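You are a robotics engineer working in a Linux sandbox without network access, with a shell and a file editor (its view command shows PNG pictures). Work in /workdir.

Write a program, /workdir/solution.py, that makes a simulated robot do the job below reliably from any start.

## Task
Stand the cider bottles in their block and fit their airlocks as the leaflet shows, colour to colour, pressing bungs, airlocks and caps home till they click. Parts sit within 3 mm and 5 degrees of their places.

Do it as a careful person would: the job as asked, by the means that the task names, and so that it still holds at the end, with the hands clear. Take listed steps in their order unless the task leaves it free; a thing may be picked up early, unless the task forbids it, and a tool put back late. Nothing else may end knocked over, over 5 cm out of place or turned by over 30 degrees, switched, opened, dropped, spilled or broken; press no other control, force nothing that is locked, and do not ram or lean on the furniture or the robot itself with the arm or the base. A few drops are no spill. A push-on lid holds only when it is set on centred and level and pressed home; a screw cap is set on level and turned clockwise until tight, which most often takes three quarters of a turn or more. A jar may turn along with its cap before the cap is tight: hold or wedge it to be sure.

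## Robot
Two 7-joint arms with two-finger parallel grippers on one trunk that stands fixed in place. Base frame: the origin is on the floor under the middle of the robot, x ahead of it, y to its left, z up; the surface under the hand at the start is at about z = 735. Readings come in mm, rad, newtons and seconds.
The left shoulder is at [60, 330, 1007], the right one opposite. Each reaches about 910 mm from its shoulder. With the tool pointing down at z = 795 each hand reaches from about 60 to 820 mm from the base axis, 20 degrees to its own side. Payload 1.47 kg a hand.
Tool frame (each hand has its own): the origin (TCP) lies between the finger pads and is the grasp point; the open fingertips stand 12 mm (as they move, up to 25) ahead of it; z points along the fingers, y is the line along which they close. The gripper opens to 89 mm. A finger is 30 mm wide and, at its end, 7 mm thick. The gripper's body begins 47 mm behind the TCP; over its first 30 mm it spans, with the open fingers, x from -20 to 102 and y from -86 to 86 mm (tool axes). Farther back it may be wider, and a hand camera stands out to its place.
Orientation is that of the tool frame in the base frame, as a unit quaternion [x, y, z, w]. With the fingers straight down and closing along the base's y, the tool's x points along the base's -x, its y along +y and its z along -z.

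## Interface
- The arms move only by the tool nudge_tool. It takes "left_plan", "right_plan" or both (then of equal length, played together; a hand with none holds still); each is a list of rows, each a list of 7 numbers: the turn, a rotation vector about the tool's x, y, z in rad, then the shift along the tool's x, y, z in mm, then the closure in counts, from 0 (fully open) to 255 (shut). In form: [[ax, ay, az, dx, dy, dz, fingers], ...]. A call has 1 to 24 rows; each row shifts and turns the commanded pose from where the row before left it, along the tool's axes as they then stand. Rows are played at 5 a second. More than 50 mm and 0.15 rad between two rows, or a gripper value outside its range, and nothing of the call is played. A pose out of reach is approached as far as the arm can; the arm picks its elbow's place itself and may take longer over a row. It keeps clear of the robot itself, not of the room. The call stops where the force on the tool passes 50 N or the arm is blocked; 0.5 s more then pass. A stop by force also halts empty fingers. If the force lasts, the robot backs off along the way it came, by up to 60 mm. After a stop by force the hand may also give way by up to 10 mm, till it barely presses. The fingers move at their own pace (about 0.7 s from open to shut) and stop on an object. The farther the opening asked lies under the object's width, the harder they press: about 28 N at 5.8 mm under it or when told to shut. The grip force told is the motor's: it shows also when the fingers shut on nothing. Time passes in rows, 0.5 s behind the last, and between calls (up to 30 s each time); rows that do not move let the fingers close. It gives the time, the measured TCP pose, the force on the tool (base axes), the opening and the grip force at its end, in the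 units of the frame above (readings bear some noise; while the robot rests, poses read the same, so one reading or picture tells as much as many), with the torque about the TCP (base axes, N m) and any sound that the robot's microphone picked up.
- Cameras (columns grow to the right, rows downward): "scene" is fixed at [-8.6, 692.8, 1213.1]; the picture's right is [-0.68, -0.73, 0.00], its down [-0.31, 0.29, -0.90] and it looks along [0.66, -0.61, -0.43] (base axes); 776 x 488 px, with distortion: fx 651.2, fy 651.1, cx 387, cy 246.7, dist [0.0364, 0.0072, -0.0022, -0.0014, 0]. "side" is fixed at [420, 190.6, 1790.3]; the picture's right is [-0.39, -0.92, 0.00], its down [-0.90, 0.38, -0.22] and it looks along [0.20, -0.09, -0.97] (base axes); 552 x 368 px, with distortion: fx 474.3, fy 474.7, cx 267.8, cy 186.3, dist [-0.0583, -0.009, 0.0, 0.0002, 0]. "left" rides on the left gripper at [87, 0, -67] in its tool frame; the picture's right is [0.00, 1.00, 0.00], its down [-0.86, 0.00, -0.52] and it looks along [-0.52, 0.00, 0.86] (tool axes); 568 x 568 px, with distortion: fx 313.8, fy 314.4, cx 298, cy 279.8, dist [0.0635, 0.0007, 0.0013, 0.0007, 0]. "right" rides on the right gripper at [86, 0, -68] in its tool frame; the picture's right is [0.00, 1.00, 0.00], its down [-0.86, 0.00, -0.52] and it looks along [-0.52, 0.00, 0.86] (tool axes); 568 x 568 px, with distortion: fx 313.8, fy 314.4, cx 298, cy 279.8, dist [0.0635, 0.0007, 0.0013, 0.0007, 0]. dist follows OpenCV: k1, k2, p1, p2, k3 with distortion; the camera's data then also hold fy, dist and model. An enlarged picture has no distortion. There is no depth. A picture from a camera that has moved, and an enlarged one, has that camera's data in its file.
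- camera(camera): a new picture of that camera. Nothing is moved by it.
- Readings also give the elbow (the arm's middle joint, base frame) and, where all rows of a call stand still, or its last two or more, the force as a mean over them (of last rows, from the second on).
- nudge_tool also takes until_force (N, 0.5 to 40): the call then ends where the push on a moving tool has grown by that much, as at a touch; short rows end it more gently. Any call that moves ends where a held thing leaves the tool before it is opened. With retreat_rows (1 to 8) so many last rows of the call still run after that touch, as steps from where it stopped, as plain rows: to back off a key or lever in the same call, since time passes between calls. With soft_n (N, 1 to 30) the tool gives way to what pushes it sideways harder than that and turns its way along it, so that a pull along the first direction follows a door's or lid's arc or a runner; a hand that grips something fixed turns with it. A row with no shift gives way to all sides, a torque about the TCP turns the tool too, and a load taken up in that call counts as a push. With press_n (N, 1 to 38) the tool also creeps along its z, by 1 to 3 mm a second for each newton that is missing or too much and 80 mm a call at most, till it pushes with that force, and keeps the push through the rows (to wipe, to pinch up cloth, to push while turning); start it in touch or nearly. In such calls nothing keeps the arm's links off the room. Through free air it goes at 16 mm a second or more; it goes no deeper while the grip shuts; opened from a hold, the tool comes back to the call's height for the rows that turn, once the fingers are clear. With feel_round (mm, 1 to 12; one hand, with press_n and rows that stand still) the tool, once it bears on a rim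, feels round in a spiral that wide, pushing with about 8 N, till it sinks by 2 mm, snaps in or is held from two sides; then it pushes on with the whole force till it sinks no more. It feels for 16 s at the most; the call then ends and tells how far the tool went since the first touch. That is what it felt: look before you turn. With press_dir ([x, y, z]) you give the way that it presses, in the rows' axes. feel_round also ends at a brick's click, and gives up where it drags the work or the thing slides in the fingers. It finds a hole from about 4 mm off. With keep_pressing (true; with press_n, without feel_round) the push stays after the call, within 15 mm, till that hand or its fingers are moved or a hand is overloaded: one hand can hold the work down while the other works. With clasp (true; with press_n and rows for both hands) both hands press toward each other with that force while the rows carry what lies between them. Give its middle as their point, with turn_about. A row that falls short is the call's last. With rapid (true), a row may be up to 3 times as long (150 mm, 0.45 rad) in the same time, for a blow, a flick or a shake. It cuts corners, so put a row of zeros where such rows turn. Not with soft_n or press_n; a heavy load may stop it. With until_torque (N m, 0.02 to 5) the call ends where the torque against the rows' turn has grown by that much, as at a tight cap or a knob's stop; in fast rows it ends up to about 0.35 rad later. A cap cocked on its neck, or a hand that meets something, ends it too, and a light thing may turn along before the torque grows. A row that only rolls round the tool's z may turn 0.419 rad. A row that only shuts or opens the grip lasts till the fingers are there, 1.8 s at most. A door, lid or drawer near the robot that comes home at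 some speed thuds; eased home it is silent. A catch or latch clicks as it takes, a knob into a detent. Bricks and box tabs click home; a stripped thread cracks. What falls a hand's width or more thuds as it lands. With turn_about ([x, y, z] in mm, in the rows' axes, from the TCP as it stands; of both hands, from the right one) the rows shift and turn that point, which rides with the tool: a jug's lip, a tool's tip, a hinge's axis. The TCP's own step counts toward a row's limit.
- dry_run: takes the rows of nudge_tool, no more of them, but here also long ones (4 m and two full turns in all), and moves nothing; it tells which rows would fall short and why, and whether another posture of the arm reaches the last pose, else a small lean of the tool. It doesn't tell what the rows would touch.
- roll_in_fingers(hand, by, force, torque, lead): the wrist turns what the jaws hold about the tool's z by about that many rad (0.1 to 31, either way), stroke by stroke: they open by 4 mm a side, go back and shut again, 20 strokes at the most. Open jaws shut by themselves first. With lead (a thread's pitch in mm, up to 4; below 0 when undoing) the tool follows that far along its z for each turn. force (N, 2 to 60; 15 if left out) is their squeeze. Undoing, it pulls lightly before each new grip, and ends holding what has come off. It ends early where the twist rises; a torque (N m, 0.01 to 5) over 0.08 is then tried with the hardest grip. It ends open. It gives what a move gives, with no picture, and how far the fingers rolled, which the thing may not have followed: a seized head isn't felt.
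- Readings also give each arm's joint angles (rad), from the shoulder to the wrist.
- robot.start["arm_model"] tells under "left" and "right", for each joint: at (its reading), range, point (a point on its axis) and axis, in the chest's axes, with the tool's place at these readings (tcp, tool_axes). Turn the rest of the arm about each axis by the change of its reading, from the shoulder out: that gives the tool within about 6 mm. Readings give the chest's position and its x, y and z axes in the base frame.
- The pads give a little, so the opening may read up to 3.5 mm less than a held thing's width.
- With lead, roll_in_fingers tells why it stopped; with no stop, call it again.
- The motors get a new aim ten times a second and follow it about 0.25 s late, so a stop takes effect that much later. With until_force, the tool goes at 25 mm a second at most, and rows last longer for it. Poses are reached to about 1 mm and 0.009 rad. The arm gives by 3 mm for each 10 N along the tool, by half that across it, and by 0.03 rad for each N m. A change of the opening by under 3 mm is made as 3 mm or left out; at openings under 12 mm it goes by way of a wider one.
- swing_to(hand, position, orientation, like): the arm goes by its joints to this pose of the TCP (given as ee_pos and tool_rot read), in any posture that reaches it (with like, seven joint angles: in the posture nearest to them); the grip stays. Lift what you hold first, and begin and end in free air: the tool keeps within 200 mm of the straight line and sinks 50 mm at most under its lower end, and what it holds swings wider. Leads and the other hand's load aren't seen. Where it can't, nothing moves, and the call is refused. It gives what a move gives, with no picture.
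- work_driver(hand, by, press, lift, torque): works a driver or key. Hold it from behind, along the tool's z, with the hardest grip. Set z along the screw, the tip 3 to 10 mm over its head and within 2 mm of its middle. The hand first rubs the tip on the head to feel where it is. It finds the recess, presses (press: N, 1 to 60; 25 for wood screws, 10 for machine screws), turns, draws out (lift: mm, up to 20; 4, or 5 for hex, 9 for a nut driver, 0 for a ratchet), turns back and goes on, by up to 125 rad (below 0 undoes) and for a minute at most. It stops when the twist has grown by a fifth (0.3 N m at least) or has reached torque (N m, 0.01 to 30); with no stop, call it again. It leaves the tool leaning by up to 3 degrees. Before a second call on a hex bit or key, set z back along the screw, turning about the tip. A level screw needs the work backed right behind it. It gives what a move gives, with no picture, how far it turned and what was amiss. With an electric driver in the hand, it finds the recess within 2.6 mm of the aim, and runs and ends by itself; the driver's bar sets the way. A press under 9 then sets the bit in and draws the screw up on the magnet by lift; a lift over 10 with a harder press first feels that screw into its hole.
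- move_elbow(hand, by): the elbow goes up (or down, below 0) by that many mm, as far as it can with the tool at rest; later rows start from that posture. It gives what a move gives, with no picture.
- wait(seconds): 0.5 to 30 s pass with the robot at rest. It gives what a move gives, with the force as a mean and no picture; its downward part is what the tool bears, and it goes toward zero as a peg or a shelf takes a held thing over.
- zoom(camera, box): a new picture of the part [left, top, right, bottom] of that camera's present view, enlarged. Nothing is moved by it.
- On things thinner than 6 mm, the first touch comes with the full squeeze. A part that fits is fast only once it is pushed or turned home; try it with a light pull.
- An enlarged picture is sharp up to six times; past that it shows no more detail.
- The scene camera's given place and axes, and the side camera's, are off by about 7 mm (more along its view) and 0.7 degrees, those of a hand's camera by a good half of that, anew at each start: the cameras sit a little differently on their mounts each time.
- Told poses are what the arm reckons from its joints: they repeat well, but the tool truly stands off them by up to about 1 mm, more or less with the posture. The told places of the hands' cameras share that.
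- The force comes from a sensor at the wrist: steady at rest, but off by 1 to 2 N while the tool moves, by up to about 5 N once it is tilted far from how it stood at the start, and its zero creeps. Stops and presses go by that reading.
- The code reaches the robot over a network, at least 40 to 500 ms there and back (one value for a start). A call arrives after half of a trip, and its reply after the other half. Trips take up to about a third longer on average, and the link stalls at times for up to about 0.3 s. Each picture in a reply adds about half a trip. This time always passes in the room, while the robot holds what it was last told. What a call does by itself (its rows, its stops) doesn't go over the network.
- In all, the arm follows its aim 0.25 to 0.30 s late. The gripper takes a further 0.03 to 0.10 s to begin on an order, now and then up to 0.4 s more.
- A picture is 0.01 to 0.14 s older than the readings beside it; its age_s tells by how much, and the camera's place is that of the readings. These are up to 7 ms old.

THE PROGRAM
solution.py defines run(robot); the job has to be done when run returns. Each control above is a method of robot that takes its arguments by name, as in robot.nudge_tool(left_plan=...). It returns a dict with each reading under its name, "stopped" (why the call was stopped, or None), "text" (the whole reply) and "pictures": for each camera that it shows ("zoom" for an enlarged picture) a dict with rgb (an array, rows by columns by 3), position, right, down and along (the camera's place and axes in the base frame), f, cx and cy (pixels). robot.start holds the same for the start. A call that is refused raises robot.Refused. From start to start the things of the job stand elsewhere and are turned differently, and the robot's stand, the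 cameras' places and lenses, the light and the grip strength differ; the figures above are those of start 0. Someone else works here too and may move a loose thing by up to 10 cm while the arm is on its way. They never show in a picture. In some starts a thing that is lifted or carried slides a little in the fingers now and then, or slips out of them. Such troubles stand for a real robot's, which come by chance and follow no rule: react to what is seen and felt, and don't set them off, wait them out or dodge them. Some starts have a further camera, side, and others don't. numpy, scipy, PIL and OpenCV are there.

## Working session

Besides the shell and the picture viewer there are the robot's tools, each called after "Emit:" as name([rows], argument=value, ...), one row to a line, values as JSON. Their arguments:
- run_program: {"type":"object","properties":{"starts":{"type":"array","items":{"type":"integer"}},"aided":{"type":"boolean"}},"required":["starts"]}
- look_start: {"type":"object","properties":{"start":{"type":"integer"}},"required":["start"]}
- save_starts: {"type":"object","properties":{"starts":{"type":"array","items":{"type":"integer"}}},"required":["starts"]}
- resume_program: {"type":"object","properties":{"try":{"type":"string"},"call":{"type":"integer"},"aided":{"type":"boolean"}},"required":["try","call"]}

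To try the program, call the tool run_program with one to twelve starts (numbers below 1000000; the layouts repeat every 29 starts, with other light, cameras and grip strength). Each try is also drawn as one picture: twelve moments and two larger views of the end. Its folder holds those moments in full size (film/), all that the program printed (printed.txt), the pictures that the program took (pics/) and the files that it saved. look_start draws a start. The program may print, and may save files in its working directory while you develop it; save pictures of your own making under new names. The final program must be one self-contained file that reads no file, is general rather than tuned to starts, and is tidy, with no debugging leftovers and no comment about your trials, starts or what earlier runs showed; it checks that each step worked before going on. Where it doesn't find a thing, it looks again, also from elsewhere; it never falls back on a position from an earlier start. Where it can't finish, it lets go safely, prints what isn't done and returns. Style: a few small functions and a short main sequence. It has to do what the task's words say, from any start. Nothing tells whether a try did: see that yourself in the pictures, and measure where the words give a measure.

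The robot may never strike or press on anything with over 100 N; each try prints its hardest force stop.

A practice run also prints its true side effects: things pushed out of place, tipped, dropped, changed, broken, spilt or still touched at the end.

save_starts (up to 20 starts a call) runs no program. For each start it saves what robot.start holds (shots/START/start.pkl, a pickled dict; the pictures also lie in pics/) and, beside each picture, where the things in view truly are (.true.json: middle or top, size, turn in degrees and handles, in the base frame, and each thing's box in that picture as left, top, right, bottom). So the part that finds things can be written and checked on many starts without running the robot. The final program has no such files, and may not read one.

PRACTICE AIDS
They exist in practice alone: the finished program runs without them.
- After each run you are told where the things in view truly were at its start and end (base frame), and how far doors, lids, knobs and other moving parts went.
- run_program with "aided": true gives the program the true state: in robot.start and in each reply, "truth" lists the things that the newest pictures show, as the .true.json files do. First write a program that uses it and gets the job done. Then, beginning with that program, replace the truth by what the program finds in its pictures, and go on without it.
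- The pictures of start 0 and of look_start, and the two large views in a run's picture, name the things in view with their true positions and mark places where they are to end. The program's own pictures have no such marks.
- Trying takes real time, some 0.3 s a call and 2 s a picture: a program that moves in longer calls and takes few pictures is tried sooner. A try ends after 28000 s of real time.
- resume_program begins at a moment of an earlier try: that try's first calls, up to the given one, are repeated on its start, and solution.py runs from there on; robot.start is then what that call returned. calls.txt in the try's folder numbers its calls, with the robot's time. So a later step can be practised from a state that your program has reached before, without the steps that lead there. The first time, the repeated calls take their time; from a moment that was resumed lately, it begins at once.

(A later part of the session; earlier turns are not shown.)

```bash
cd /workdir && cat src/a_head.py src/b_things.py src/c_vision.py
```

```text
"""Stands two cider bottles in their block and fits bungs, airlocks, floats and caps.

Lengths are in mm and poses are 4x4 matrices in the base frame. A part's own frame has its
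origin under the part's middle and z up, as the part stands when it is assembled.
"""
import copy
import itertools
from collections import namedtuple
from contextlib import suppress
from dataclasses import dataclass

import cv2
import numpy as np
from numpy.linalg import inv, norm
from scipy.spatial.transform import Rotation

UP = np.array([0.0, 0.0, 1.0])
TABLE = 735.0


class Trouble(Exception):
    """A step did not go as planned."""


# ---------------------------------------------------------------- geometry

def frame(position=(0, 0, 0), turn=(0, 0, 0)):
    """The pose with this position and rotation vector."""
    pose = np.eye(4)
    pose[:3, :3] = Rotation.from_rotvec(turn).as_matrix()
    pose[:3, 3] = position
    return pose


def framed(position, axes):
    """The pose with this position and these x, y and z axes."""
    return frame(position, Rotation.from_matrix(np.transpose(axes)).as_rotvec())


def turn_of(poses):
    return Rotation.from_matrix(poses[..., :3, :3]).as_rotvec()


def yawed(angle):
    return frame(turn=(0, 0, angle))


def shifted(pose, offset):
    return frame(offset) @ pose


def apply(pose, points):
    return np.asarray(points, float) @ pose[:3, :3].T + pose[:3, 3]


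def unit(vector):
    return vector / norm(vector, axis=-1, keepdims=True)


def wrap(angle):
    return (angle + np.pi) % (2 * np.pi) - np.pi


def angle_between(a, b):
    return float(np.arccos(np.clip(unit(a) @ unit(b), -1, 1)))


def heading(vector):
    return float(np.arctan2(vector[1], vector[0]))


def first(items):
    return items[0]


def circle(count):
    return np.arange(count) * 2 * np.pi / count


def lathe(*profile):
    """Points on the circles (height, radius) about z."""
    c, s = np.cos(circle(40)), np.sin(circle(40))
    return np.vstack([np.column_stack([r * c, r * s, np.full(40, h)]) for h, r in profile])


def box(xs, ys, zs):
    return np.array(list(itertools.product(xs, ys, zs)), float)

# ---------------------------------------------------------------- the things

HOLES = {'red': (-56, 5.8, 0), 'green': (56, 5.8, 0)}

# Each shape is a stack of convex pieces; 'colour' stands for the part's own red or green.
# Flat pieces are rims and marks that show in pictures.
SHAPES = {
    'bottle': [('any', lathe((0, 27), (3, 29), (35, 29))),
               ('colour', lathe((35, 29.3), (88.3, 29.3))),
               ('amber', lathe((88.3, 29), (95, 29), (111.5, 21.3), (127, 12.8))),
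               ('glass', lathe((127, 13.5), (150, 13.5))),
               ('rim', lathe((150.1, 13.5))),
               ('rim', lathe((150.2, 10.6)))],
    'bung': [('colour', lathe((0, 7.5), (3.8, 8.8), (16, 8.8))),
             ('colour', lathe((16, 14), (30, 14))),
             ('colour', lathe((30.1, 14))),
             ('any', lathe((30.2, 5.5)))],
    'airlock': [('colour', lathe((0, 2.9), (1.5, 4), (20, 4))),
                ('colour', lathe((20, 9), (24, 9))),
                ('colour', lathe((24, 9), (30, 17.5), (34, 17.5))),
                ('glass', lathe((34, 17.5), (75, 17.5))),
                ('rim', lathe((75.1, 17.5))),
                ('rim', lathe((75.2, 14.8))),
                ('rim', lathe((34.1, 4), (61, 4)))],
    'float': [('pale', lathe((0, 11.2), (31.7, 11.1))),
              ('pale', lathe((31.7, 11.1), (34, 11.1), (34.7, 10.8), (35, 10.1))),
              ('pale', lathe((-0.1, 11.2))),
              ('pale', lathe((-0.2, 8.8)))],
    'cap': [('colour', lathe((0, 21), (9, 21))),
            ('colour', lathe((9, 21.1), (11.9, 21.1), (12.7, 20.7), (13, 20))),
            ('colour', lathe((-0.1, 21))),
            ('colour', lathe((-0.2, 18.8)))],
    'block': [('wood', box((-115, 115), (-55, 55), (0, 46))),
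              ('red', box((-82, -30), (-50, -31), (46.3,))),
              ('green', box((30, 82), (-50, -31), (46.3,))),
              ('any', lathe((46.1, 30.4)) + HOLES['red']),
              ('any', lathe((46.1, 30.4)) + HOLES['green'])],
    'holder': [('wood', box((-65, 65), (-25, 25), (0, 26)))],
    'leaflet': [('pale', box((-210, 210), (y, 195), (0, 1.9 * (y + 35)))) for y in range(0, 140, 35)],
    'clutter': [('any', box((0, 700), (-800, 800), (0, 160)))],
}
BOXES = ('block', 'holder', 'leaflet', 'clutter')
# These look alike both ways up but for the bore in their lower end, which is their last piece.
CUPS = ('float', 'cap')


@dataclass(eq=False)
class Thing:
    kind: str
    colour: str = ''
    pose: np.ndarray = None

    def __str__(self):
        return f'{self.colour} {self.kind}'.strip()

    @property
    def shape(self):
        """Each piece's material and its points in the thing's own frame."""
        return [(self.colour if material == 'colour' else material, points) for material, points in SHAPES[self.kind]]

    @property
    def points(self):
        return np.vstack([points for _, points in SHAPES[self.kind]])

    @property
    def height(self):
        return self.points[:, 2].max()

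    @property
    def middle(self):
        return apply(self.pose, self.height / 2 * UP)

    def at(self, pose):
        return Thing(self.kind, self.colour, pose)

    def turned_over(self):
        return self.at(self.pose @ frame(self.height * UP, (np.pi, 0, 0)))

    def distance(self, points):
        """How far the points lie outside the boxes or cylinders round the pieces."""
        x, y, z = np.tensordot(self.pose[:3, :3].T, np.moveaxis(points - self.pose[:3, 3], -1, 0), 1)
        local = np.array([x, y, z] if self.kind in BOXES else [np.sqrt(x * x + y * y), z])
        distances = []
        for material, corners in SHAPES[self.kind]:
            low, high = (bound[-len(local):].reshape(-1, *[1] * x.ndim) for bound in (corners.min(0), corners.max(0)))
            if high[-1] > low[-1] and material != 'rim':
                beyond = np.maximum(local - high, low - local)
                distances.append(np.sqrt(np.sum(np.maximum(beyond, 0) ** 2, 0)) + np.minimum(beyond.max(0), 0))
        return np.min(distances, 0)

    def balls(self):
        """Small balls (x, y, z, radius) on the part's rims, in its own frame."""
        return np.insert(self.points[::5], 3, 3, axis=1)


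def fingertip(width):
    """How far the fingertips stand ahead of the TCP at this opening."""
    return np.sqrt(55 ** 2 - (width / 2 - 9) ** 2) - 30.22


def finger_shape(width):
    """The fingers' pads, plates and links in the tool frame."""
    tip, side, bend = fingertip(width), 0.507 * width - 0.19, np.linspace(0, np.pi / 2, 5)
    pieces = []
    for inner, outer, back, half, corner in ((0, 1.4, 0.33, 14.73, 3.1), (1.4, 6.15, 0, 16.68, 4),
                                             (6.15, 13.14, 11, 8.36, 0.4)):
        rim = [*zip(half + corner * (np.cos(bend) - 1), tip - back + corner * (np.sin(bend) - 1)), (half, tip - 38)]
        points = np.vstack([box((-x, x), (side + inner, side + outer), (z,)) for x, z in rim])
        pieces += [('dark', points), ('dark', points * [1, -1, 1])]
    return pieces


def hand_shape(width):
    """All of the hand that its camera sees."""
    tip, side = fingertip(width), width / 2
    link = np.vstack([box((-14, 14), (side, side + 22), (tip - 32,)), box((-20, 20), (0, 66), (-55,))])
    return finger_shape(width) + [('dark', link), ('dark', link * [1, -1, 1]),
                                  ('dark', box((0, 42), (-120, 120), (-60, -46)))]
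# ---------------------------------------------------------------- pictures

TABLE_TOP, WOOD, AMBER, PALE, GREEN, RED, DARK, ANY, HIDDEN = range(9)
LABELS = {'wood': WOOD, 'amber': AMBER, 'pale': PALE, 'green': GREEN, 'red': RED, 'dark': DARK, 'any': ANY,
          'glass': PALE, 'rim': ANY}
SEE_THROUGH = ('glass', 'rim')


def chroma(rgb):
    """Log ratios of red and of blue to green, and the brightness."""
    smooth = cv2.GaussianBlur(rgb.astype(np.float32), (0, 0), 0.8) + 8
    red, green, blue = cv2.split(smooth)
    return np.log(red / green), np.log(blue / green), smooth.max(2)


def table_tint(rgb):
    red, blue, _ = chroma(rgb)
    yellow = (np.abs(red - 0.09) < 0.12) & (np.abs(blue + 0.45) < 0.17)
    return np.median(red[yellow]), np.median(blue[yellow])


def classify(rgb, tint):
    """The material of each pixel, judged against the table's colour; between table and pale it is left open."""
    red, blue, light = chroma(rgb)
    blue -= tint[1]
    warm = red - tint[0] + 0.3 * blue
    tests = (warm > 0.06, blue < -0.22, (blue > 0.14) & (warm < 0.07), warm < -0.17, warm > 0.4,
             (light < np.where(blue > 0.17, 70, 48)) & (np.abs(warm) < 0.2))
    labels = np.where(blue > 0.07, np.uint8(ANY), np.uint8(TABLE_TOP))
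    for label, test in enumerate(tests, WOOD):
        labels[test] = label
    return labels


def sample(image, pixels, blend=cv2.INTER_LINEAR):
    x, y = np.moveaxis(pixels.astype(np.float32), -1, 0)
    return cv2.remap(image, x, y, blend, borderMode=cv2.BORDER_REPLICATE)


class View:
    """A picture without distortion, with its camera's pose and its pixels' materials."""

    def __init__(self, picture, tint, correction):
        self.focal = np.array([picture['f'], picture.get('fy', picture['f'])])
        self.centre = np.array([picture['cx'], picture['cy']])
        self.told = framed(picture['position'], [picture[axis] for axis in ('right', 'down', 'along')])
        self.pose = self.told @ correction
        rgb = picture['rgb']
        shown = np.ones(rgb.shape[:2], np.uint8)
        if 'dist' in picture:
            lens = np.diag([*self.focal, 1.0])
            lens[:2, 2] = self.centre
            grid = cv2.initUndistortRectifyMap(lens, np.array(picture['dist']), None, lens, rgb.shape[1::-1],
                                               cv2.CV_32FC1)
            rgb = cv2.remap(rgb, *grid, cv2.INTER_LINEAR, borderMode=cv2.BORDER_REPLICATE)
            shown = cv2.remap(shown, *grid, cv2.INTER_NEAREST)
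        self.labels = np.where(shown, classify(rgb, tint), np.uint8(HIDDEN))
        self.rgb = cv2.GaussianBlur(rgb.astype(np.float32), (0, 0), 0.7 if 'dist' in picture else 1.1)
        self.size = np.array(self.labels.shape[::-1])

    def copy(self):
        twin = copy.copy(self)
        twin.labels = self.labels.copy()
        return twin

    @property
    def eye(self):
        return self.pose[:3, 3]

    def project(self, points):
        local = (np.asarray(points) - self.eye) @ self.pose[:3, :3]
        return self.centre + self.focal * local[..., :2] / np.maximum(local[..., 2:], 10)

    def ray(self, pixels):
        flat = (pixels - self.centre) / self.focal
        return unit(np.append(flat, np.ones_like(flat[..., :1]), -1) @ self.pose[:3, :3].T)

    def scale(self, point):
        """Millimetres a pixel at this point."""
        return max((point - self.eye) @ self.pose[:3, 2], 10) / self.focal[0]

    def holds(self, pixels, border=0):
        return np.all((pixels >= border) & (pixels <= self.size - 1 - border), -1)

    def labels_at(self, pixels):
        return np.where(self.holds(pixels), sample(self.labels, pixels, cv2.INTER_NEAREST), HIDDEN)

    def silhouettes(self, shape, pose):
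        """Each piece's material, the pixels round it and their points, the nearest piece first."""
        height = (self.eye - pose[:3, 3]) @ pose[:3, 2]
        for material, points in sorted(shape, key=lambda piece: abs(piece[1][:, 2].mean() - height)):
            pixels = self.project(apply(pose, points))
            hull = cv2.convexHull(pixels.astype(np.float32), returnPoints=False)[:, 0]
            yield material, pixels[hull], points[hull]

    def hide(self, shape, pose, margin):
        for _, pixels, _ in self.silhouettes(shape, pose):
            fill(self.labels, pixels, HIDDEN, margin)


def fill(image, pixels, value, margin=0):
    corners = np.round(np.clip(pixels, -2000, 2000) * 16).astype(np.int32)
    cv2.fillConvexPoly(image, corners, value, shift=4)
    if margin:
        cv2.polylines(image, [corners], True, value, 2 * margin + 1, shift=4)


# ---------------------------------------------------------------- laying shapes on edges

class Outline:
    """Points on a shape's visible outlines in a view, and the edges that the picture shows near each."""

    def __init__(self, view, shape, pose, reach):
        self.view = view
        self.grain = view.scale(apply(pose, shape[0][1].mean(0)))
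        covered = (view.labels == HIDDEN).astype(np.uint8)
        found = []
        for material, pixels, points in view.silhouettes(shape, pose):
            sides = np.roll(pixels, -1, 0) - pixels
            lengths = np.append(0, np.cumsum(norm(sides, axis=1)))
            at = np.interp(np.linspace(0, lengths[-1], 90, endpoint=False), lengths, np.arange(len(lengths)))
            index = np.minimum(at.astype(int), len(sides) - 1)
            spots = points[index] + (at - index)[:, None] * (np.roll(points, -1, 0) - points)[index]
            seen = view.project(apply(pose, spots))
            shown = view.holds(seen, 3) & (sample(covered, seen[None], cv2.INTER_NEAREST)[0] == 0)
            label = ANY if LABELS[material] == PALE else LABELS[material]
            weight = np.sqrt(lengths[-1] * self.grain / 90)
            found.append(np.column_stack([spots, unit(sides[index, ::-1] * [1, -1] + 1e-9),
                                          np.full((90, 2), (label, weight))])[shown])
            if material not in SEE_THROUGH:
                fill(covered, pixels, 1, 2)
        found = np.vstack(found)
        self.points, self.normals, self.weights = found[:, :3], found[:, 3:5], found[:, 6]
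        self.pixels = view.project(apply(pose, self.points))
        self.offsets, self.strengths = np.zeros((2, len(found), 4))
        if len(found):
            self.search(found[:, 5:6], int(reach / self.grain) + 4)

    def search(self, materials, span):
        """The four strongest edges along each normal that have the right material inside."""
        rays = self.pixels[:, None] + self.normals[:, None] * np.arange(-span - 2, span + 3)[:, None]
        colours = sample(self.view.rgb, rays)
        steps = norm(colours[:, 2:] - colours[:, :-2], axis=2) / (colours[:, 1:-1].max(2) + 50)
        before, step, after = steps[:, :-2], steps[:, 1:-1], steps[:, 2:]
        labels = self.view.labels_at(rays)
        inside = labels[:, :-4]
        fitting = np.select([(inside == materials) | (materials == ANY), inside == ANY], [1, 0.5], 0.15)
        fitting *= (labels[:, 2:-2] != HIDDEN) & ((materials != DARK) | (labels[:, 4:] != DARK))
        strengths = ((step >= before) & (step > after)) * fitting * step ** 2 / (step ** 2 + 0.07 ** 2)
        offsets = np.arange(-span, span + 1) + (after - before) / np.maximum(4 * step - 2 * before - 2 * after, 1e-6)
        best = np.argsort(-strengths, 1)[:, :4]
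        self.strengths = np.take_along_axis(strengths, best, 1)
        self.offsets = np.clip(np.take_along_axis(offsets, best, 1), -span - 1, span + 1) * self.grain

    def shifts(self, pose):
        """How far each point moves along its normal, in mm, when the shape takes this pose."""
        return np.sum((self.view.project(apply(pose, self.points)) - self.pixels) * self.normals, 1) * self.grain


def align(sights, place, spread, reaches):
    """The offsets that best lay shapes on the pictures' edges, and the share of outline then matched.

    sights lists a view and a shape for each pose that place(offsets) gives; spread tells how
    large each offset is likely to be.
    """
    spread = np.array(spread, float)
    offsets, share = np.zeros(len(spread)), 0.0
    guesses = np.random.default_rng(0).normal(size=(1200, len(spread))) * np.linspace(0, 1.6, 1200)[:, None]
    for reach in reaches:
        outlines = [Outline(*sight, pose, reach) for sight, pose in zip(sights, place(offsets * spread))]
        edges, strengths, weights = (np.concatenate([getattr(outline, name) for outline in outlines])
                                     for name in ('offsets', 'strengths', 'weights'))
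        if len(edges) < 12:
            return offsets * spread, 0.0
        grains = np.concatenate([np.full((len(outline.points), 1), outline.grain) for outline in outlines])
        slopes = 100 * np.column_stack([
            np.concatenate([outline.shifts(pose) for outline, pose in zip(outlines, place((offsets + probe) * spread))])
            for probe in 0.01 * np.eye(len(spread))])

        def support(step, width):
            errors = edges - (step @ slopes.T)[..., None]
            return strengths / (1 + (errors / np.hypot(width, 0.6 * grains)) ** 2) ** 2

        step = np.zeros(len(spread))
        if reach == reaches[0]:
            merits = support(guesses, reach / 6).max(2) @ weights / weights.sum()
            step = guesses[np.argmax(merits - 0.004 * np.sum(guesses ** 2, 1))]
        for width in reach * np.array([0.3, 0.3, 0.25, 0.2, 0.15, 0.15]) + 0.15:
            votes = support(step, width)
            nearest = edges[np.arange(len(edges)), votes.argmax(1)]
            trust = 0.06 * weights * votes.max(1) / (0.12 + 0.3 * grains[:, 0]) ** 2
            step = np.linalg.solve(slopes.T @ (trust[:, None] * slopes) + np.eye(len(spread)),
                                   slopes.T @ (trust * nearest) - offsets)
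        offsets = offsets + step
        share = support(step, 0.7).max(1) @ weights / weights.sum()
    return offsets * spread, share


def refine(thing, views, spread, reaches=(8, 3, 1.5), pivot=None, shape=None):
    """The thing's pose as the views show it, shifted and turned about a pivot, and the share matched."""
    pivot = frame(thing.middle) if pivot is None else pivot
    free = np.flatnonzero(spread)

    def place(offsets):
        change = np.zeros(6)
        change[free] = offsets
        return [pivot @ frame(change[:3], change[3:]) @ inv(pivot) @ thing.pose] * len(views)

    offsets, share = align([(view, shape or thing.shape) for view in views], place, np.array(spread)[free], reaches)
    return place(offsets)[0], share
```

```bash
cd /workdir && cat src/c_world.py src/d_arm.py
```

```text
# ---------------------------------------------------------------- finding things

# The tilts at which a thing can rest, and the material by whose patches it is sought.
RESTS = {'holder': (0,), 'bottle': (0, 90), 'airlock': (90, 0, 180), 'cap': (0, 90), 'bung': (0, 68, 90, 180),
         'float': (0, 90)}


def painted(view, thing):
    """The materials that the thing would show in a window of the view, and that window."""
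    pieces = list(view.silhouettes(thing.shape, thing.pose))
    pixels = np.vstack([outline for _, outline, _ in pieces])
    low, high = np.clip([pixels.min(0) - 6, pixels.max(0) + 7], 0, view.size).astype(int)
    canvas = np.zeros((high - low)[::-1], np.uint8)
    if canvas.size:
        for material, outline, _ in reversed(pieces):
            fill(canvas, outline - low, LABELS[material])
    return canvas, (slice(low[1], high[1]), slice(low[0], high[0]))


def agreement(thing, views):
    """From -1 to 1: how well the views' materials fill the thing's picture and end at its border."""
    gains, areas = 0.0, 1e-6
    for view in views:
        if (thing.middle - view.eye) @ view.pose[:3, 2] < 60:
            continue
        canvas, window = painted(view, thing)
        if canvas.any():
            labels = view.labels[window]
            telling = (canvas > 0) & (canvas != ANY) & (labels < DARK)
            grown = cv2.dilate(np.where(canvas == ANY, 0, canvas), np.ones((9, 9), np.uint8))
            spill = (cv2.dilate(canvas, np.ones((3, 3), np.uint8)) == 0) & (grown > 0) & (labels == grown)
            miss = np.where(labels == TABLE_TOP, 1, 0.5)[telling & (labels != canvas)].sum()
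            weight = view.scale(thing.middle) ** 2
            gains += weight * (np.sum(telling & (labels == canvas)) - miss - np.sum(spill))
            areas += weight * (0.7 * np.sum(telling) + 0.3 * np.sum((canvas > 0) & (canvas != ANY)))
    return gains / areas * min(areas / 250, 1)


def explain(thing, views):
    """Marks the thing's pixels as accounted for."""
    for view in views:
        if thing.kind == 'leaflet':
            view.hide(thing.shape, thing.pose, 2)
            continue
        canvas, window = painted(view, thing)
        if canvas.any() and (thing.middle - view.eye) @ view.pose[:3, 2] > 60:
            labels = view.labels[window]
            for material, _ in thing.shape:
                index = LABELS[material]
                near = cv2.dilate((canvas == index).astype(np.uint8), np.ones((5, 5), np.uint8)) > 0
                labels[near & ((labels == index) | (thing.kind not in BOXES) & (labels != TABLE_TOP))
                       & (labels != HIDDEN)] = ANY


def patches(view, material):
    """Rays to the middles of a material's patches."""
    mask = cv2.morphologyEx((view.labels == LABELS[material]).astype(np.uint8), cv2.MORPH_OPEN,
                            np.ones((3, 3), np.uint8))
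    _, _, stats, middles = cv2.connectedComponentsWithStats(mask)
    areas = stats[1:, cv2.CC_STAT_AREA]
    return view.ray(middles[1:][(areas > 24) & (areas < 20000)])


def clues(views, material):
    """Points over the table where a material's patches meet, the best attested first."""
    rays = [(view.eye, ray) for view in views for ray in patches(view, material) if ray[2] < -0.2]
    points = [eye + ray * (TABLE + 16 - eye[2]) / ray[2] for eye, ray in rays]
    for (eye, ray), (other_eye, other_ray) in itertools.combinations(rays, 2):
        if ray @ other_ray < 0.985 and eye is not other_eye:
            lengths = np.linalg.lstsq(np.column_stack([ray, -other_ray]), other_eye - eye, rcond=None)[0]
            ends = np.array([eye + lengths[0] * ray, other_eye + lengths[1] * other_ray])
            if norm(ends[0] - ends[1]) < 8:
                points.append(ends.mean(0))
    points = np.array([point for point in points if np.all((point > (260, -560, TABLE)) & (point < (1000, 760, 830)))])
    found = []
    while len(points) and len(found) < 24:
        close = norm(points[:, None] - points, axis=2) < 9
        group = close[np.argmax(close.sum(1))]
        found.append(points[group].mean(0))
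        points = points[~group]
    return found


def support_height(point, things):
    """The top of whatever lies under the point."""
    boxes = [thing for thing in things if thing.kind in ('block', 'holder')]
    return max([TABLE] + [TABLE + thing.height for thing in boxes
                          if thing.distance(np.append(point[:2], TABLE + 10)) < 0])


def lowered(thing, pose, height):
    return shifted(pose, (height - apply(pose, thing.points)[:, 2].min()) * UP)


def guesses(thing, views, known):
    """Poses in which the thing would rest at a patch of its material."""
    material = thing.colour or thing.shape[0][0]
    mark = np.vstack([points for made_of, points in thing.shape if made_of == material])
    mark = np.array([0, 0, 26 if thing.kind == 'airlock' else mark[:, 2].mean()])
    for clue in clues(views, material):
        for tilt in RESTS[thing.kind]:
            turns = circle(24)[:12] if thing.kind == 'holder' else circle(12 if tilt % 180 else 1)
            for turn in turns:
                pose = frame(clue, (0, 0, turn)) @ frame(turn=(0, np.radians(tilt), 0)) @ frame(-mark)
                rested = lowered(thing, pose, TABLE)
                yield rested if pose[2, 3] < rested[2, 3] + 12 else lowered(thing, pose, support_height(clue, known))


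def block_guesses(views):
    for red, green in itertools.product(clues(views, 'red'), clues(views, 'green')):
        if abs(norm(green - red) - 112) < 12 and abs(red[2] + green[2] - 2 * TABLE - 92) < 24:
            yield frame((*(red + green)[:2] / 2, TABLE), (0, 0, heading(green - red))) @ frame((0, 40.5, 0))


def table_play(thing, rise=0):
    """How far a resting thing may be shifted and turned from where it is thought to be."""
    turn = 0.06 if thing.kind in BOXES else 0 if abs(thing.pose[2, 2]) > 0.99 else 0.2
    tilt = turn if thing.kind == 'bung' else 0
    return 5, 5, rise + 10 * tilt, tilt, tilt, turn


def settled(thing, views):
    """The thing's pose fitted to the views: as it rests, or freely where that matches clearly better."""
    views = [view for view in views if view.holds(view.project(thing.middle))]
    if not views:
        return thing.pose
    pose, share = refine(thing, views, table_play(thing))
    if thing.kind not in BOXES + CUPS:
        loose, loose_share = refine(thing.at(pose), views, (3, 3, 4, 0.1, 0.1, 0.1), (6, 3, 1.5))
        heights, rest_heights = apply(loose, thing.points)[:, 2], apply(pose, thing.points)[:, 2]
        if np.abs(heights - rest_heights).max() > 3.5 and heights.min() > TABLE - 2 and loose_share > share + 0.06:
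            return loose
    return pose


def find(kind, colour, views, known):
    """The thing of this kind that the views show best, apart from the known ones, or None."""
    wanted = Thing(kind, colour)
    poses = block_guesses(views) if kind == 'block' else guesses(wanted, views, known)
    rated = [(agreement(thing, views), thing) for thing in map(wanted.at, poses)
             if all(other.distance(thing.middle) > 0 for other in known)]
    fitted = [thing.at(settled(thing, views))
              for merit, thing in sorted(rated, key=first, reverse=True)[:4] if merit > 0]
    merit, best = max(((agreement(thing, views), thing) for thing in fitted), key=first, default=(0, None))
    return best if merit > 0.3 else None


def find_leaflet(views):
    """The leaflet, by the front edge of the large patch of table that it hides in every view."""
    grid = np.dstack([*np.meshgrid(np.arange(680, 1080, 4.0), np.arange(-520, 760, 4.0)), np.full((320, 100), TABLE)])
    labels = np.array([view.labels_at(view.project(grid)) for view in views])
    hidden = (labels != TABLE_TOP).all(0) & (labels == PALE).any(0)
    hidden = cv2.morphologyEx(hidden.astype(np.uint8), cv2.MORPH_CLOSE, np.ones((3, 3), np.uint8))
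    hidden = cv2.morphologyEx(hidden, cv2.MORPH_OPEN, np.ones((3, 3), np.uint8))
    outlines = cv2.findContours(hidden, cv2.RETR_EXTERNAL, cv2.CHAIN_APPROX_SIMPLE)[0]
    if not outlines:
        return None
    hull = cv2.approxPolyDP(cv2.convexHull(max(outlines, key=cv2.contourArea)), 2.5, True)[:, 0]
    corners = grid[hull[:, 1], hull[:, 0]]
    sides = np.roll(corners, -1, 0) - corners
    front = np.argmin(sides[:, 1])
    if sides[front, 1] > -200:
        return None
    return Thing('leaflet', '', frame(corners[front] + sides[front] / 2, (0, 0, heading(sides[front]))))
# ---------------------------------------------------------------- the arms

LINK = 62


def hand_balls(width):
    """Balls (x, y, z, radius) in the tool frame that fill the hand at this opening."""
    tip, side = fingertip(width), width / 2
    half = [(x, side + 3.2, tip - back, 3.2) for x in np.linspace(-13, 13, 5) for back in (3.2, 12, 22, 32)]
    half += [(x, side + 7.5, tip - back, 6) for x in (-3, 3) for back in (16, 26)]
    half += [(x, side + out, tip - back, 10) for x in (-6, 6) for out, back in ((10, 46), (24, 60))]
    half += [(0, 0.35 * width + 46, -0.3 * width - 39, 14), (0, 22, -77, 31), (0, 15, -110, 39)]
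    middle = [(91, 0, -77, 21), (63, 0, -98, 15), (-40, 0, -90, 24), (0, 0, -150, 43), (0, 0, -200, 52),
              (0, 0, -247, 58)]
    return np.vstack([half, np.array(half) * [1, -1, 1, 1], middle])


def carried(poses, balls):
    """The balls as each of these poses places them."""
    centres = balls[:, :3] @ np.swapaxes(poses[..., :3, :3], -1, -2) + poses[..., None, :3, 3]
    return np.concatenate([centres, np.broadcast_to(balls[:, 3:], (*centres.shape[:-1], 1))], -1)


def tool_pose(position, azimuth, tilt):
    """The fingers point down but for a tilt toward the azimuth; the camera is on that side."""
    return frame(position, (0, 0, azimuth)) @ frame(turn=(0, -tilt, 0)) @ frame(turn=(np.pi, 0, 0))


class Chain:
    """An arm's kinematics, for many postures at once."""

    def __init__(self, model, chest, side):
        self.side = side
        self.at = np.array(model['at'])
        self.limits = np.array(model['range']).T + [[0.12], [-0.12]]
        self.limits[0, 3] = 0.6
        self.points, self.axes = apply(chest, model['point']), unit(np.array(model['axis'])) @ chest[:3, :3].T
        self.tool = chest @ framed(model['tcp'], model['tool_axes'])

    def forward(self, joints):
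        """The tool's poses, and the joints' points and axes."""
        poses, points, axes = np.tile(np.eye(4), (len(joints), 1, 1)), [], []
        for point, axis, angles in zip(self.points, self.axes, (joints - self.at).T):
            points.append(poses[:, :3, :3] @ point + poses[:, :3, 3])
            axes.append(poses[:, :3, :3] @ axis)
            poses[:, :3, :3] = poses[:, :3, :3] @ Rotation.from_rotvec(np.outer(angles, axis)).as_matrix()
            poses[:, :3, 3] = points[-1] - poses[:, :3, :3] @ point
        return poses @ self.tool, np.stack(points, 1), np.stack(axes, 1)

    def approach(self, targets, joints, rounds=12):
        """Postures near these that reach the targets, and whether each does."""
        for _ in range(rounds):
            poses, points, axes = self.forward(joints)
            turns = Rotation.from_matrix(targets[:, :3, :3] @ np.swapaxes(poses[:, :3, :3], 1, 2))
            errors = np.hstack([(targets - poses)[:, :3, 3] / 300, turns.as_rotvec()])
            slopes = np.concatenate([np.cross(axes, poses[:, None, :3, 3] - points) / 300, axes], 2)
            damping = 1e-3 + 0.3 * np.sum(errors ** 2, 1)
            square = np.swapaxes(slopes, 1, 2) @ slopes + damping[:, None, None] * np.eye(6)
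            steps = (slopes @ np.linalg.solve(square, errors[..., None]))[..., 0]
            joints = joints + steps / np.maximum(1, np.abs(steps).max(1, keepdims=True) / 0.5)
            joints = np.clip(joints, *self.limits)
        return joints, norm(errors, axis=1) < 2e-3

    def solve(self, targets):
        """Postures with the elbow up that reach the targets, and whether each does."""
        wrists = targets[:, :3, 3] - 247 * targets[:, :3, 2] - self.points[0]
        joints = np.tile([0, 0.1, 0, 1.9, 0, 1.1, 0], (len(targets), 1))
        joints[:, 0] = -self.side * np.arctan2(wrists[:, 1], wrists[:, 0])
        poses, _, axes = self.forward(joints)
        twists = np.sum(np.cross(poses[:, :3, 1], targets[:, :3, 1]) * axes[:, 6], 1)
        joints[:, 6] = np.arctan2(twists, np.sum(poses[:, :3, 1] * targets[:, :3, 1], 1))
        return self.approach(targets, joints, 22)

    def within_reach(self, targets):
        """The targets, drawn in level toward the shoulder where the wrist would be too far out."""
        wrists = targets[:, :3, 3] - 247 * targets[:, :3, 2] - self.points[0]
        allowed = np.sqrt(np.maximum(615 ** 2 - wrists[:, 2] ** 2, 300 ** 2))
        excess = np.maximum(np.hypot(*wrists[:, :2].T) - allowed, 0)
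        targets = targets.copy()
        targets[:, :2, 3] -= unit(wrists[:, :2]) * excess[:, None]
        return targets

    def strain(self, joints):
        """A cost that grows as a posture nears its limits or a stretched elbow."""
        spare = np.minimum(joints - self.limits[0], self.limits[1] - joints)
        return np.sum(np.maximum(0, 1 - spare / 0.4) ** 2, 1) + 0.15 * np.sum(joints[:, [2, 4]] ** 2, 1)

    def link_balls(self, joints):
        _, points, _ = self.forward(joints)
        centres = [points[:, a] + share * (points[:, b] - points[:, a])
                   for a, b, shares in ((1, 3, (0.4, 0.7)), (3, 4, (0, 0.25, 0.5, 0.75, 1))) for share in shares]
        return np.dstack([np.stack(centres, 1), np.full((len(joints), len(centres)), LINK)])


class Arm:
    """One arm: its readings, the pose last asked of it, what it holds and its plain moves."""

    def __init__(self, robot, name, readings):
        self.robot, self.name, self.readings = robot, name, readings
        self.side = 1 if name == 'left' else -1
        chest = framed(readings['chest position'], readings['chest axes'])
        self.chain = Chain(readings['arm_model'][name], chest, self.side)
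        self.aim, self.closure = self.pose, 0
        self.load, self.grasp, self.other = None, None, None
        self.camera, self.shunned = Camera(self), []

    def read(self, key):
        return np.array(self.readings[f'{self.name}_{key}'], float)

    @property
    def pose(self):
        return frame(self.read('ee_pos'), Rotation.from_quat(self.read('tool_rot')).as_rotvec())

    @property
    def joints(self):
        return self.read('joint angles')

    @property
    def width(self):
        return float(self.read('gripper_width'))

    @property
    def load_pose(self):
        return self.pose @ inv(self.grasp)

    def call(self, control, **arguments):
        try:
            reply = control(**arguments)
        except self.robot.Refused as refusal:
            raise Trouble(f'the {self.name} arm refused: {refusal}') from None
        self.readings.update(reply)
        return reply

    def swing(self, pose, joints):
        """Goes to the pose by the joints or, where that is refused, along the same curve by the tool."""
        try:
            reply = self.call(self.robot.swing_to, hand=self.name, position=pose[:3, 3].tolist(), like=joints.tolist(),
                              orientation=Rotation.from_matrix(pose[:3, :3]).as_quat().tolist())
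            arrived = not reply['stopped']
        except Trouble:
            curve = self.chain.forward(np.linspace(self.joints, joints, 4)[1:-1])[0]
            arrived = all(self.slide(stop) for stop in (*curve, pose))
        self.aim = pose if arrived else self.pose
        if not arrived:
            raise Trouble(f'the {self.name} arm was stopped on its way')

    def play(self, rows, **options):
        plan = [[*map(float, row), self.closure] for row in rows]
        return self.call(self.robot.nudge_tool, **{f'{self.name}_plan': plan}, **options)

    def slide(self, target, step=15, **options):
        """Goes straight to the target; tells whether it got there."""
        change = inv(self.aim) @ target
        turn, shift = turn_of(change), change[:3, 3]
        count = min(int(max(norm(shift) / step, norm(turn) / 0.08)) + 1, 24)
        rows = [[*turn / count, *shift / count @ frame(turn=turn * row / count)[:3, :3]] for row in range(count)]
        stopped = self.play(rows, **options)['stopped']
        arrived = not stopped and norm((self.pose - target)[:3, 3]) < 4
        self.aim = target if arrived else self.pose
        return arrived

    def open_to(self, width):
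        self.closure = int(np.clip(round((88.8 - width) / 0.351), 0, 255))
        self.play([np.zeros(6)])

    def balls(self, joints, poses=None):
        """Balls that cover the arm, the hand and its load in each of these postures."""
        poses = self.chain.forward(joints)[0] if poses is None else poses
        balls = [carried(poses, hand_balls(self.width)), self.chain.link_balls(joints)]
        if self.load:
            balls.append(carried(poses @ inv(self.grasp), self.load.balls()))
        return np.concatenate(balls, 1)
```

```bash
cd /workdir && cat src/e_plan.py src/f_look.py
```

```text
# ---------------------------------------------------------------- clearances and routes

WALL, COLUMNS = -600, 140


def gap(things, balls):
    """The least distance from each set of balls to the things, as far as they are near."""
    gaps, centres = np.full(balls.shape[:-1], 70.0), np.moveaxis(balls[..., :3], -1, 0).copy()
    for thing in things:
        corners = apply(thing.pose, thing.points)
        near = np.all([np.maximum(values - high, low - values) < balls[..., 3] + 70
                       for values, low, high in zip(centres, corners.min(0), corners.max(0))], 0)
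        gaps[near] = np.minimum(gaps[near], thing.distance(balls[near, :3]) - balls[near, 3])
    return gaps.min(-1)


def table_gap(balls):
    return (balls[..., 2] - balls[..., 3]).min(-1) - TABLE


def room_gap(balls, other):
    """The least distance from each set of balls to the side wall, the arms' columns and the other arm."""
    balls = balls[:, balls[0, :, 3] > 15]
    others = other.balls(other.joints[None])[0]
    others = others[others[:, 3] > 15]
    apart = norm(balls[..., None, :3] - others[:, :3], axis=-1) - others[:, 3] - 15
    behind = np.where(balls[..., 3] < LINK, balls[..., 0] - COLUMNS, 999)
    return (np.min([apart.min(-1), balls[..., 1] - WALL, behind], 0) - balls[..., 3]).min(-1)


def subdivided(stops, step):
    """The postures with more between them, so that no joint turns by more than a step."""
    legs = [np.linspace(a, b, int(np.abs(b - a).max() / step) + 2)[1:]
            for a, b in zip(stops, stops[1:]) if np.abs(b - a).max() > 0.01]
    return np.vstack([stops[:1], *legs] if legs else stops[[0, -1]])


def route_cost(arm, stops, things):
    path = subdivided(stops, 0.05)
    poses = arm.chain.forward(path)[0]
    balls = arm.balls(path, poses)
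    clear = np.min([gap(things, balls), table_gap(balls), room_gap(balls, arm.other) + 15], 0)
    from_ends = norm(poses[:, None, :3, 3] - poses[[0, -1], :3, 3], axis=2)
    needed = np.min(clear[[0, -1]] - 3 + 0.15 * from_ends, 1)
    if np.any(clear < np.minimum(needed, 12)):
        return np.inf
    cost = 0.05 * len(path) + 0.2 * len(subdivided(stops, 1.2)) + 0.1 * np.max(np.minimum(needed, 45) - clear)
    if arm.load and arm.load.kind == 'bottle':
        lean = np.arccos(np.clip(poses[:, 2, :3] @ arm.grasp[2, :3], -1, 1))
        cost += 20 * max(lean.max() - 0.1, 0)
    return cost


def raised(arm, stops, level):
    """Postures like these with the tool at least this high; a held bottle stays upright."""
    targets = arm.chain.forward(stops)[0]
    targets[:, 2, 3] = np.maximum(targets[:, 2, 3], level)
    if arm.load and arm.load.kind == 'bottle':
        axes = targets[:, :3, :3] @ arm.grasp[2, :3]
        targets[:, :3, :3] = Rotation.from_rotvec(np.cross(axes, UP)).as_matrix() @ targets[:, :3, :3]
    return arm.chain.approach(arm.chain.within_reach(targets), stops)[0]


def ways_out(arm, posture, things):
    """Postures that can be reached straight from this one, the roomiest and least stretched first."""
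    pose = arm.chain.forward(posture[None])[0][0]
    offsets = box((-130, -60, 0, 60), (-130, -60, 0, 60, 130), (0, 70))
    targets = np.array([pose @ BACK] + [shifted(pose, offset) for offset in offsets])
    stops, _ = arm.chain.approach(targets, np.tile(posture, (len(targets), 1)))
    merits = gap(things, arm.balls(stops)) + 20 * stops[:, 3]
    return [stop for stop in stops[np.argsort(-merits)]
            if route_cost(arm, np.array([posture, stop]), things) < np.inf] + [posture]


def routes(arm, ends, things):
    """Sets of ways between two postures, each ever higher: first directly, then by ways out at both ends."""
    def over(inner):
        return [np.vstack([ends[0], inner[0], raised(arm, np.linspace(*inner, count), level), inner[1], ends[1]])
                for count in (2, 4, 7) for level in (940, 1000, 1060, 1120, 1190)]

    yield [ends] + over(ends)
    exits = [ways_out(arm, end, things)[:3] for end in ends]
    yield over([ends[0], exits[1][0]]) + over([exits[0][0], ends[1]])
    for inner in itertools.product(*exits):
        yield over(inner)


def travel(arm, target, things, near=None):
    """Brings the tool to the target by a clear route, in a posture like near."""
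    (goal,), (reached,) = (arm.chain.solve(target[None]) if near is None else
                           arm.chain.approach(target[None], near[None]))
    things = [thing for thing in things if thing is not arm.load]
    for ways in routes(arm, np.array([arm.joints, goal]), things) if reached else ():
        cost, stops = min(((route_cost(arm, stops, things), stops) for stops in ways), key=first)
        if cost < np.inf:
            stops = subdivided(stops, 1.2)[1:]
            for stop, pose in zip(stops, [*arm.chain.forward(stops)[0][:-1], target]):
                arm.swing(pose, stop)
            return
    raise Trouble(f'the {arm.name} arm has no clear way')


def park(arm, things):
    home = tool_pose((300, 430 * arm.side, 1170), 0, 0)
    if norm((arm.aim - home)[:3, 3]) > 5:
        travel(arm, home, things)


# ---------------------------------------------------------------- grasps

# How a part is pinched: its width there, how far behind the fingertips, the heights on it (the usual one first)
# and how far from the pads' middle it may sit.
Pinch = namedtuple('Pinch', 'width inset heights offsets')
PINCH = {'bottle': Pinch(27, 7, (138,), (0,)),
         'bung': Pinch(28, 5, (23, 21), (0, -11, 11)),
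         'airlock': Pinch(35, 5.5, (55,), (0,)),
         'float': Pinch(22, 4, (29, 31, 17), (0, -11, 11)),
         'cap': Pinch(42, 4.6, (7.2, 4), (0, -11, 11))}
SLACKS = (10, 7, 4)
# The tilts at which a part may be put down; from 105 degrees a bung sinks onto its side.
PUT_TILTS = {'bottle': (0,), 'bung': (0, 90, 105, 180), 'airlock': (90, 180), 'float': (0, 90, 180),
             'cap': (0, 90, 180)}
BACK = frame((0, 0, -60))
LIFT = 55 * UP


def grasps_of(kind):
    """Tool poses in a part's frame, tilted about the closing line, and their costs.

    A part whose ends look alike is only taken so that the camera sees one of them on the way.
    Seen end-on, a part's tilt in the hand is hard to tell.
    """
    width, inset, heights, offsets = PINCH[kind]
    tilts = [tilt for tilt in wrap(circle(24)) if kind not in CUPS or abs(np.cos(tilt - 0.54)) > 0.42]
    grasps, costs = [], []
    for height, tilt, offset in itertools.product(heights, tilts, offsets):
        grasps.append(tool_pose(height * UP, 0, tilt) @ frame((offset, 0, inset - fingertip(width))))
        costs.append(0.5 * sum([height != heights[0], offset != 0, abs(np.cos(tilt - 0.8)) > 0.94]))
    return np.array(grasps), np.array(costs)


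def spins_of(pose):
    """Turns about the part's axis to try: all round, or, where it lies, near a level closing line."""
    if abs(pose[2, 2]) > 0.7:
        return np.array([yawed(angle) for angle in circle(24)])
    level = heading(pose[2, :2])
    return np.array([yawed(level + half + roll) for half in (0, np.pi) for roll in np.linspace(-0.55, 0.55, 11)])


def opening_at(tool, part, things):
    """As wide an opening for the part as there is room for at this tool pose."""
    for width in PINCH[part.kind].width + np.array(SLACKS):
        balls = carried(tool, hand_balls(width))
        if table_gap(balls) > 1 and gap([thing for thing in things if thing is not part], balls) > 0.5:
            break
    return width


def reach_costs(arm, kind, tools, things, supports):
    """How awkward each tool pose at a part is, with the ways back and up (infinite if barred); the postures."""
    costs, postures = np.full(len(tools), np.inf), np.zeros((len(tools), 7))
    shut, hand, wide = (hand_balls(PINCH[kind].width + slack) for slack in (0, min(SLACKS), max(SLACKS)))
    hand[hand[:, 3] > 8, 3] += 4
    free = np.flatnonzero(tools[:, 2, 2] < 0.55)
    free = free[table_gap(carried(tools[free], np.vstack([shut, hand]))) > 0.8]
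    free = free[gap(supports, carried(tools[free], shut)) > 0.8]
    clear = gap(things, carried(tools[free], hand))
    free, clear = free[clear > -1], clear[clear > -1]
    if len(free):
        postures[free], reached = arm.chain.solve(tools[free])
        free, clear = free[reached], clear[reached]
    if len(free):
        here, joints = tools[free], postures[free]
        cost = 2 * (1 + here[:, 2, 2]) + arm.chain.strain(joints) + (table_gap(carried(here, wide)) < 1)
        for there in (here @ BACK, shifted(here, LIFT)):
            nearby, reached = arm.chain.approach(there, joints, 6)
            reached &= room_gap(arm.balls(nearby, there), arm.other) > 10
            clear = np.min([clear] + [gap(things, carried(poses, hand)) for poses in (there, (here + there) / 2)], 0)
            cost += np.where(reached, np.sum((nearby - joints) ** 2, 1) + arm.chain.strain(nearby) / 2, np.inf)
        for failed in arm.shunned:
            change = inv(failed) @ here
            cost += 2 * ((norm(change[:, :3, 3], axis=1) < 30) & (norm(turn_of(change), axis=1) < 0.5))
        costs[free] = np.where(clear > -1, cost + 10 / np.maximum(clear + 2, 1), np.inf)
    return costs, postures


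@dataclass
class Move:
    """An arm's grasp, tool pose and posture at a part; spot is where to put the part if not at its goal."""
    cost: float
    arm: Arm = None
    grasp: np.ndarray = None
    tool: np.ndarray = None
    joints: np.ndarray = None
    spot: np.ndarray = None


def cheapest(moves):
    return min(moves, key=lambda move: move.cost, default=Move(np.inf))


class Reaches:
    """An arm's tool poses at a part in this pose, for each grasp and each spin, with their costs and postures."""

    def __init__(self, arm, part, pose, things, supports=(), grasps=None):
        self.arm, self.part = arm, part
        self.grasps, extra = grasps_of(part.kind) if grasps is None else (grasps, np.zeros(len(grasps)))
        self.tools = pose @ spins_of(pose) @ self.grasps[:, None]
        things = [thing for thing in things if thing is not part and thing not in supports]
        costs, postures = reach_costs(arm, part.kind, self.tools.reshape(-1, 4, 4), things, supports)
        self.costs = costs.reshape(self.tools.shape[:2]) + extra[:, None]
        self.postures = postures.reshape(*self.costs.shape, 7)

    def best(self, extra=0):
        costs = self.costs + extra
        index = np.unravel_index(np.argmin(costs), costs.shape)
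        return Move(costs[index], self.arm, self.grasps[index[0]], self.tools[index], self.postures[index])

    def best_toward(self, goal, things, supports=()):
        """The best move that also serves for setting the part at the goal."""
        usable = np.isfinite(self.costs).any(1)
        extra = np.full(self.costs.shape, np.inf)
        if usable.any():
            places = Reaches(self.arm, self.part, goal, things, supports, self.grasps[usable])
            extra[usable] = places.costs.min(1, keepdims=True)
        return self.best(extra)


def direct_move(arms, part, start, goal, things, supports=()):
    """The best way for one arm to take the part at start and, if there is a goal, to set it there."""
    picks = [Reaches(arm, part, start, things) for arm in arms]
    return cheapest(reach.best() if goal is None else reach.best_toward(goal, things, supports) for reach in picks)


def free_spots(part, things):
    """Places on the table between the arms, the roomiest first."""
    spots = np.array([(x, y, TABLE + 20) for x in range(380, 641, 20) for y in range(-300, 301, 20)], float)
    room = np.min([thing.distance(spots) - (25 if thing.kind in ('bottle', 'block') else 0)
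                   for thing in things if thing is not part], 0)
    merit = np.minimum(room, 85) - 0.1 * np.hypot(spots[:, 0] - 470, spots[:, 1])
    for _ in range(4):
        spot = spots[np.argmax(merit)]
        merit[norm(spots - spot, axis=1) < 110] = -np.inf
        yield np.array([*spot[:2], TABLE])


def resting_poses(part, spot):
    """Poses in which the part may be put down at the spot."""
    return [lowered(part, frame(spot, (0, 0, angle)) @ frame(turn=(0, np.radians(tilt), 0))
                    @ frame(-part.height / 2 * UP), TABLE)
            for tilt in PUT_TILTS[part.kind] for angle in circle(4 if tilt % 180 else 1)]


def relay_move(arms, part, goal, things, supports=(), coming=()):
    """The best way to put the part down where it can be taken to the goal from, also with the coming things."""
    best, later = Move(np.inf), [*things, *coming]
    picks = [Reaches(arm, part, part.pose, things) for arm in arms]
    for spot in free_spots(part, later):
        for pose in resting_poses(part, spot):
            move = cheapest(reach.best_toward(pose, things) for reach in picks)
            move.spot = pose
            if move.cost + 0.5 < best.cost:
                move.cost += direct_move(arms, part, pose, goal, later, supports).cost
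                best = cheapest([best, move])
        if best.cost < 8:
            break
    return best


def plan_move(arms, part, goal, things, supports):
    """The next move of the part: straight to its goal or, if that is awkward, to a better spot."""
    move = direct_move(arms, part, part.pose, goal, things, supports)
    if move.cost > (3 if part.kind != 'airlock' and part.pose[2, 2] > 0.9 else 5):
        move = cheapest([move, relay_move(arms, part, goal, things, supports)])
    if move.cost == np.inf:
        move = relay_move(arms, part, None, things)
    if move.cost == np.inf:
        raise Trouble(f'no hand can get at the {part}')
    return move
# ---------------------------------------------------------------- the hands' cameras

class Camera:
    """A hand's camera: its place on the tool, its colours and how it sits askew on its mount."""

    def __init__(self, arm):
        self.arm, self.tint, self.correction, self.fingers = arm, None, np.eye(4), []
        self.lens = View(arm.readings['pictures'][arm.name], (0, 0), np.eye(4))
        self.mount = inv(arm.pose) @ self.lens.told

    def shoot(self, point=None, radius=0):
        """A whole view, or an enlarged one of this much round the point."""
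        robot, name = self.arm.robot, self.arm.name
        if point is None:
            picture = self.arm.call(robot.camera, camera=name)['pictures'][name]
        else:
            self.lens.pose = self.arm.pose @ self.mount @ self.correction
            half = np.clip(radius / self.lens.scale(point), 48, self.lens.size.min() / 2 - 2)
            middle = np.clip(self.lens.project(point), half, self.lens.size - 1 - half)
            window = [int(edge) for edge in (*(middle - half), *(middle + half))]
            picture = self.arm.call(robot.zoom, camera=name, box=window)['pictures']['zoom']
        self.tint = self.tint or table_tint(picture['rgb'])
        return View(picture, self.tint, self.correction)

    def look(self, point=None, radius=0):
        """Such a view with the hand's own pixels hidden."""
        view = self.shoot(point, radius)
        view.hide(hand_shape(self.arm.width), self.arm.pose, 3)
        return view

    def see_fingers(self):
        """Finds the camera's true place on the tool from the open and the shut fingers."""
        for width, radius in ((89, 62), (0, 30)):
            self.arm.open_to(width)
            view = self.shoot(apply(self.arm.pose, (0, 0, 12)), radius)
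            self.mount = inv(self.arm.pose) @ view.told
            self.fingers.append((view, finger_shape(self.arm.width), self.arm.pose))
        self.calibrate([], np.eye(4), (12, 5, 2, 1))

    def calibrate(self, sights, pose, reaches=(6, 3, 1.5, 1)):
        """Fits the correction to the fingers and to these sights of one thing that rests at about this pose."""
        everything = [(view, shape) for view, shape, _ in self.fingers] + sights

        def place(offsets):
            poses = [tool for _, _, tool in self.fingers] + [pose @ frame(offsets[6:9], (0, 0, offsets[9]))] * len(sights)
            change = inv(frame(offsets[:3], offsets[3:6]))
            return [view.pose @ change @ inv(view.pose) @ seen for (view, _), seen in zip(everything, poses)]

        offsets, _ = align(everything, place, (4, 4, 4, 0.007, 0.007, 0.007, 3, 3, 0.7, 0.02), reaches)
        self.correction = self.correction @ frame(offsets[:3], offsets[3:6])
        for view, _ in everything:
            view.pose = view.told @ self.correction


# Places of the left tool, with azimuth and tilt in degrees; the right one's are mirrored.
LOOKOUTS = ((480, 360, 1110, 0, 31), (600, 330, 1080, -50, 10), (620, 100, 1080, 0, 10), (420, 60, 1110, 0, 38))
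MORE_LOOKOUTS = ((380, 200, 1060, 0, 15), (600, 420, 1060, 40, 30), (700, 240, 1090, -20, 30), (660, 0, 1080, -60, 25))


def tour(arm, lookouts, things):
    """The arm's views from the lookouts that it can reach; the first tour also calibrates its camera."""
    camera, views = arm.camera, []
    fresh = not camera.fingers
    park(arm.other, things)
    for x, y, z, azimuth, tilt in lookouts:
        try:
            travel(arm, tool_pose((x, y * arm.side, z), *np.radians([azimuth * arm.side, tilt])), things)
        except Trouble:
            continue
        if not camera.fingers:
            camera.see_fingers()
        if arm.width > 2:
            arm.open_to(0)
        views.append(camera.look())
    block = fresh and find('block', '', views, [])
    if block:
        camera.calibrate([(view, block.shape) for view in views], block.pose)
    return views


# The share of its outline that a close look has to show of a thing.
LEAST_SHARE = {'block': 0.3, 'bottle': 0.27, 'bung': 0.38, 'airlock': 0.33, 'float': 0.4, 'cap': 0.35}


def sight_lines(eye, points):
    """Points along the lines from the eye to just short of these points."""
    return (eye + np.linspace(0.15, 0.9, 30)[:, None, None] * (points - eye)).swapaxes(0, 1)


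def locate(arm, thing, things, spread, point=None, radius=None):
    """Corrects the thing's pose by a close look at it, or at this point of it; returns the view."""
    point = thing.middle if point is None else point
    view = arm.camera.look(point, radius or norm(np.ptp(thing.points, axis=0)) / 2 + 15)
    if arm.load:
        arm.load.pose = arm.load_pose
    points = apply(thing.pose, thing.points[::7])
    for other in things:
        lines = sight_lines(view.eye, points[other.distance(points) > 2])
        if other is not thing and np.any(other.distance(lines) < 0):
            view.hide(other.shape, other.pose, 8)
    pose, share = refine(thing, [view], spread)
    if share < 1.5 * LEAST_SHARE[thing.kind]:
        starts = [thing.at(shifted(thing.pose, offset)) for offset in lathe((0, 2.2 * spread[0]))[::5]]
        pose, share = max([(pose, share)] + [refine(start, [view], spread) for start in starts], key=lambda fit: fit[1])
    if share < LEAST_SHARE[thing.kind]:
        raise Trouble(f'the {thing} is not where it was expected')
    thing.pose = pose
    return view


def is_turned_over(part, view):
    """Whether the end of the part that faces the camera is open where it should be closed, or the reverse."""
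    lower_end = (view.eye - part.middle) @ part.pose[:3, 2] < 0
    opened = part.at(part.pose) if lower_end else part.turned_over()
    opened.pose, _ = refine(opened, [view], (1, 1, 1, 0, 0, 0), (2, 1), shape=part.shape[-2:-1])
    _, share = refine(opened, [view], (0.1, 0.1, 0.1, 0, 0, 0), (1,), shape=part.shape[-1:])
    return (share > 0.33) != lower_end


def inspect(arm, part, things):
    """Corrects a loose part's pose by a close look; tells whether it is the way round that it was thought."""
    axis = part.pose[:3, 2].copy()
    try:
        view = locate(arm, part, things, table_play(part, 1))
    except Trouble:
        if part.kind not in CUPS:
            raise
        part.pose = part.turned_over().pose
        view = locate(arm, part, things, table_play(part, 1))
    if part.kind in CUPS and is_turned_over(part, view):
        part.pose = part.turned_over().pose
    return axis @ part.pose[:3, 2] > 0


def check_grip(arm):
    """Checks that the hand holds its load, and sees how the load sits between the fingers."""
    part, width = arm.load, PINCH[arm.load.kind].width
    if not (0.6 if part.kind == 'bung' else 0.8) * width < arm.width < width + 4:
        raise Trouble(f'the {part} is not properly in the hand')
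    part.pose = arm.load_pose
    take = arm.camera.look if part.kind == 'bottle' else arm.camera.shoot
    view = take(part.middle, norm(np.ptp(part.points, axis=0)) / 2 + 8)
    shape = part.shape
    if part.kind == 'bung':
        across = unit(arm.grasp[:3, 1] * [1, 1, 0])
        squash = min(arm.width / width, 1) - 1
        shape = [(material, points + squash * np.outer(points @ across, across)) for material, points in shape]
    pinch = arm.pose @ frame((0, 0, fingertip(arm.width) - 8))
    play, share = np.array([3, 0.6, 3, 0.015, 0.09, 0.015]), -1
    for shift, scale, reach in ((0, 1, 10), (0, 1, 3), (-3, 1, 3), (3, 1, 3), (0, 2.5, 24)):
        fit = refine(part.at(part.pose @ frame(shift * UP)), [view], scale * play, (reach, reach / 2.5 + 1, 2, 1),
                     pinch, shape)
        if fit[1] > share + 0.03 * scale:
            pose, share = fit
    if share < LEAST_SHARE[part.kind]:
        raise Trouble(f'the {part} cannot be made out in the hand')
    arm.grasp = inv(pose) @ arm.pose
```

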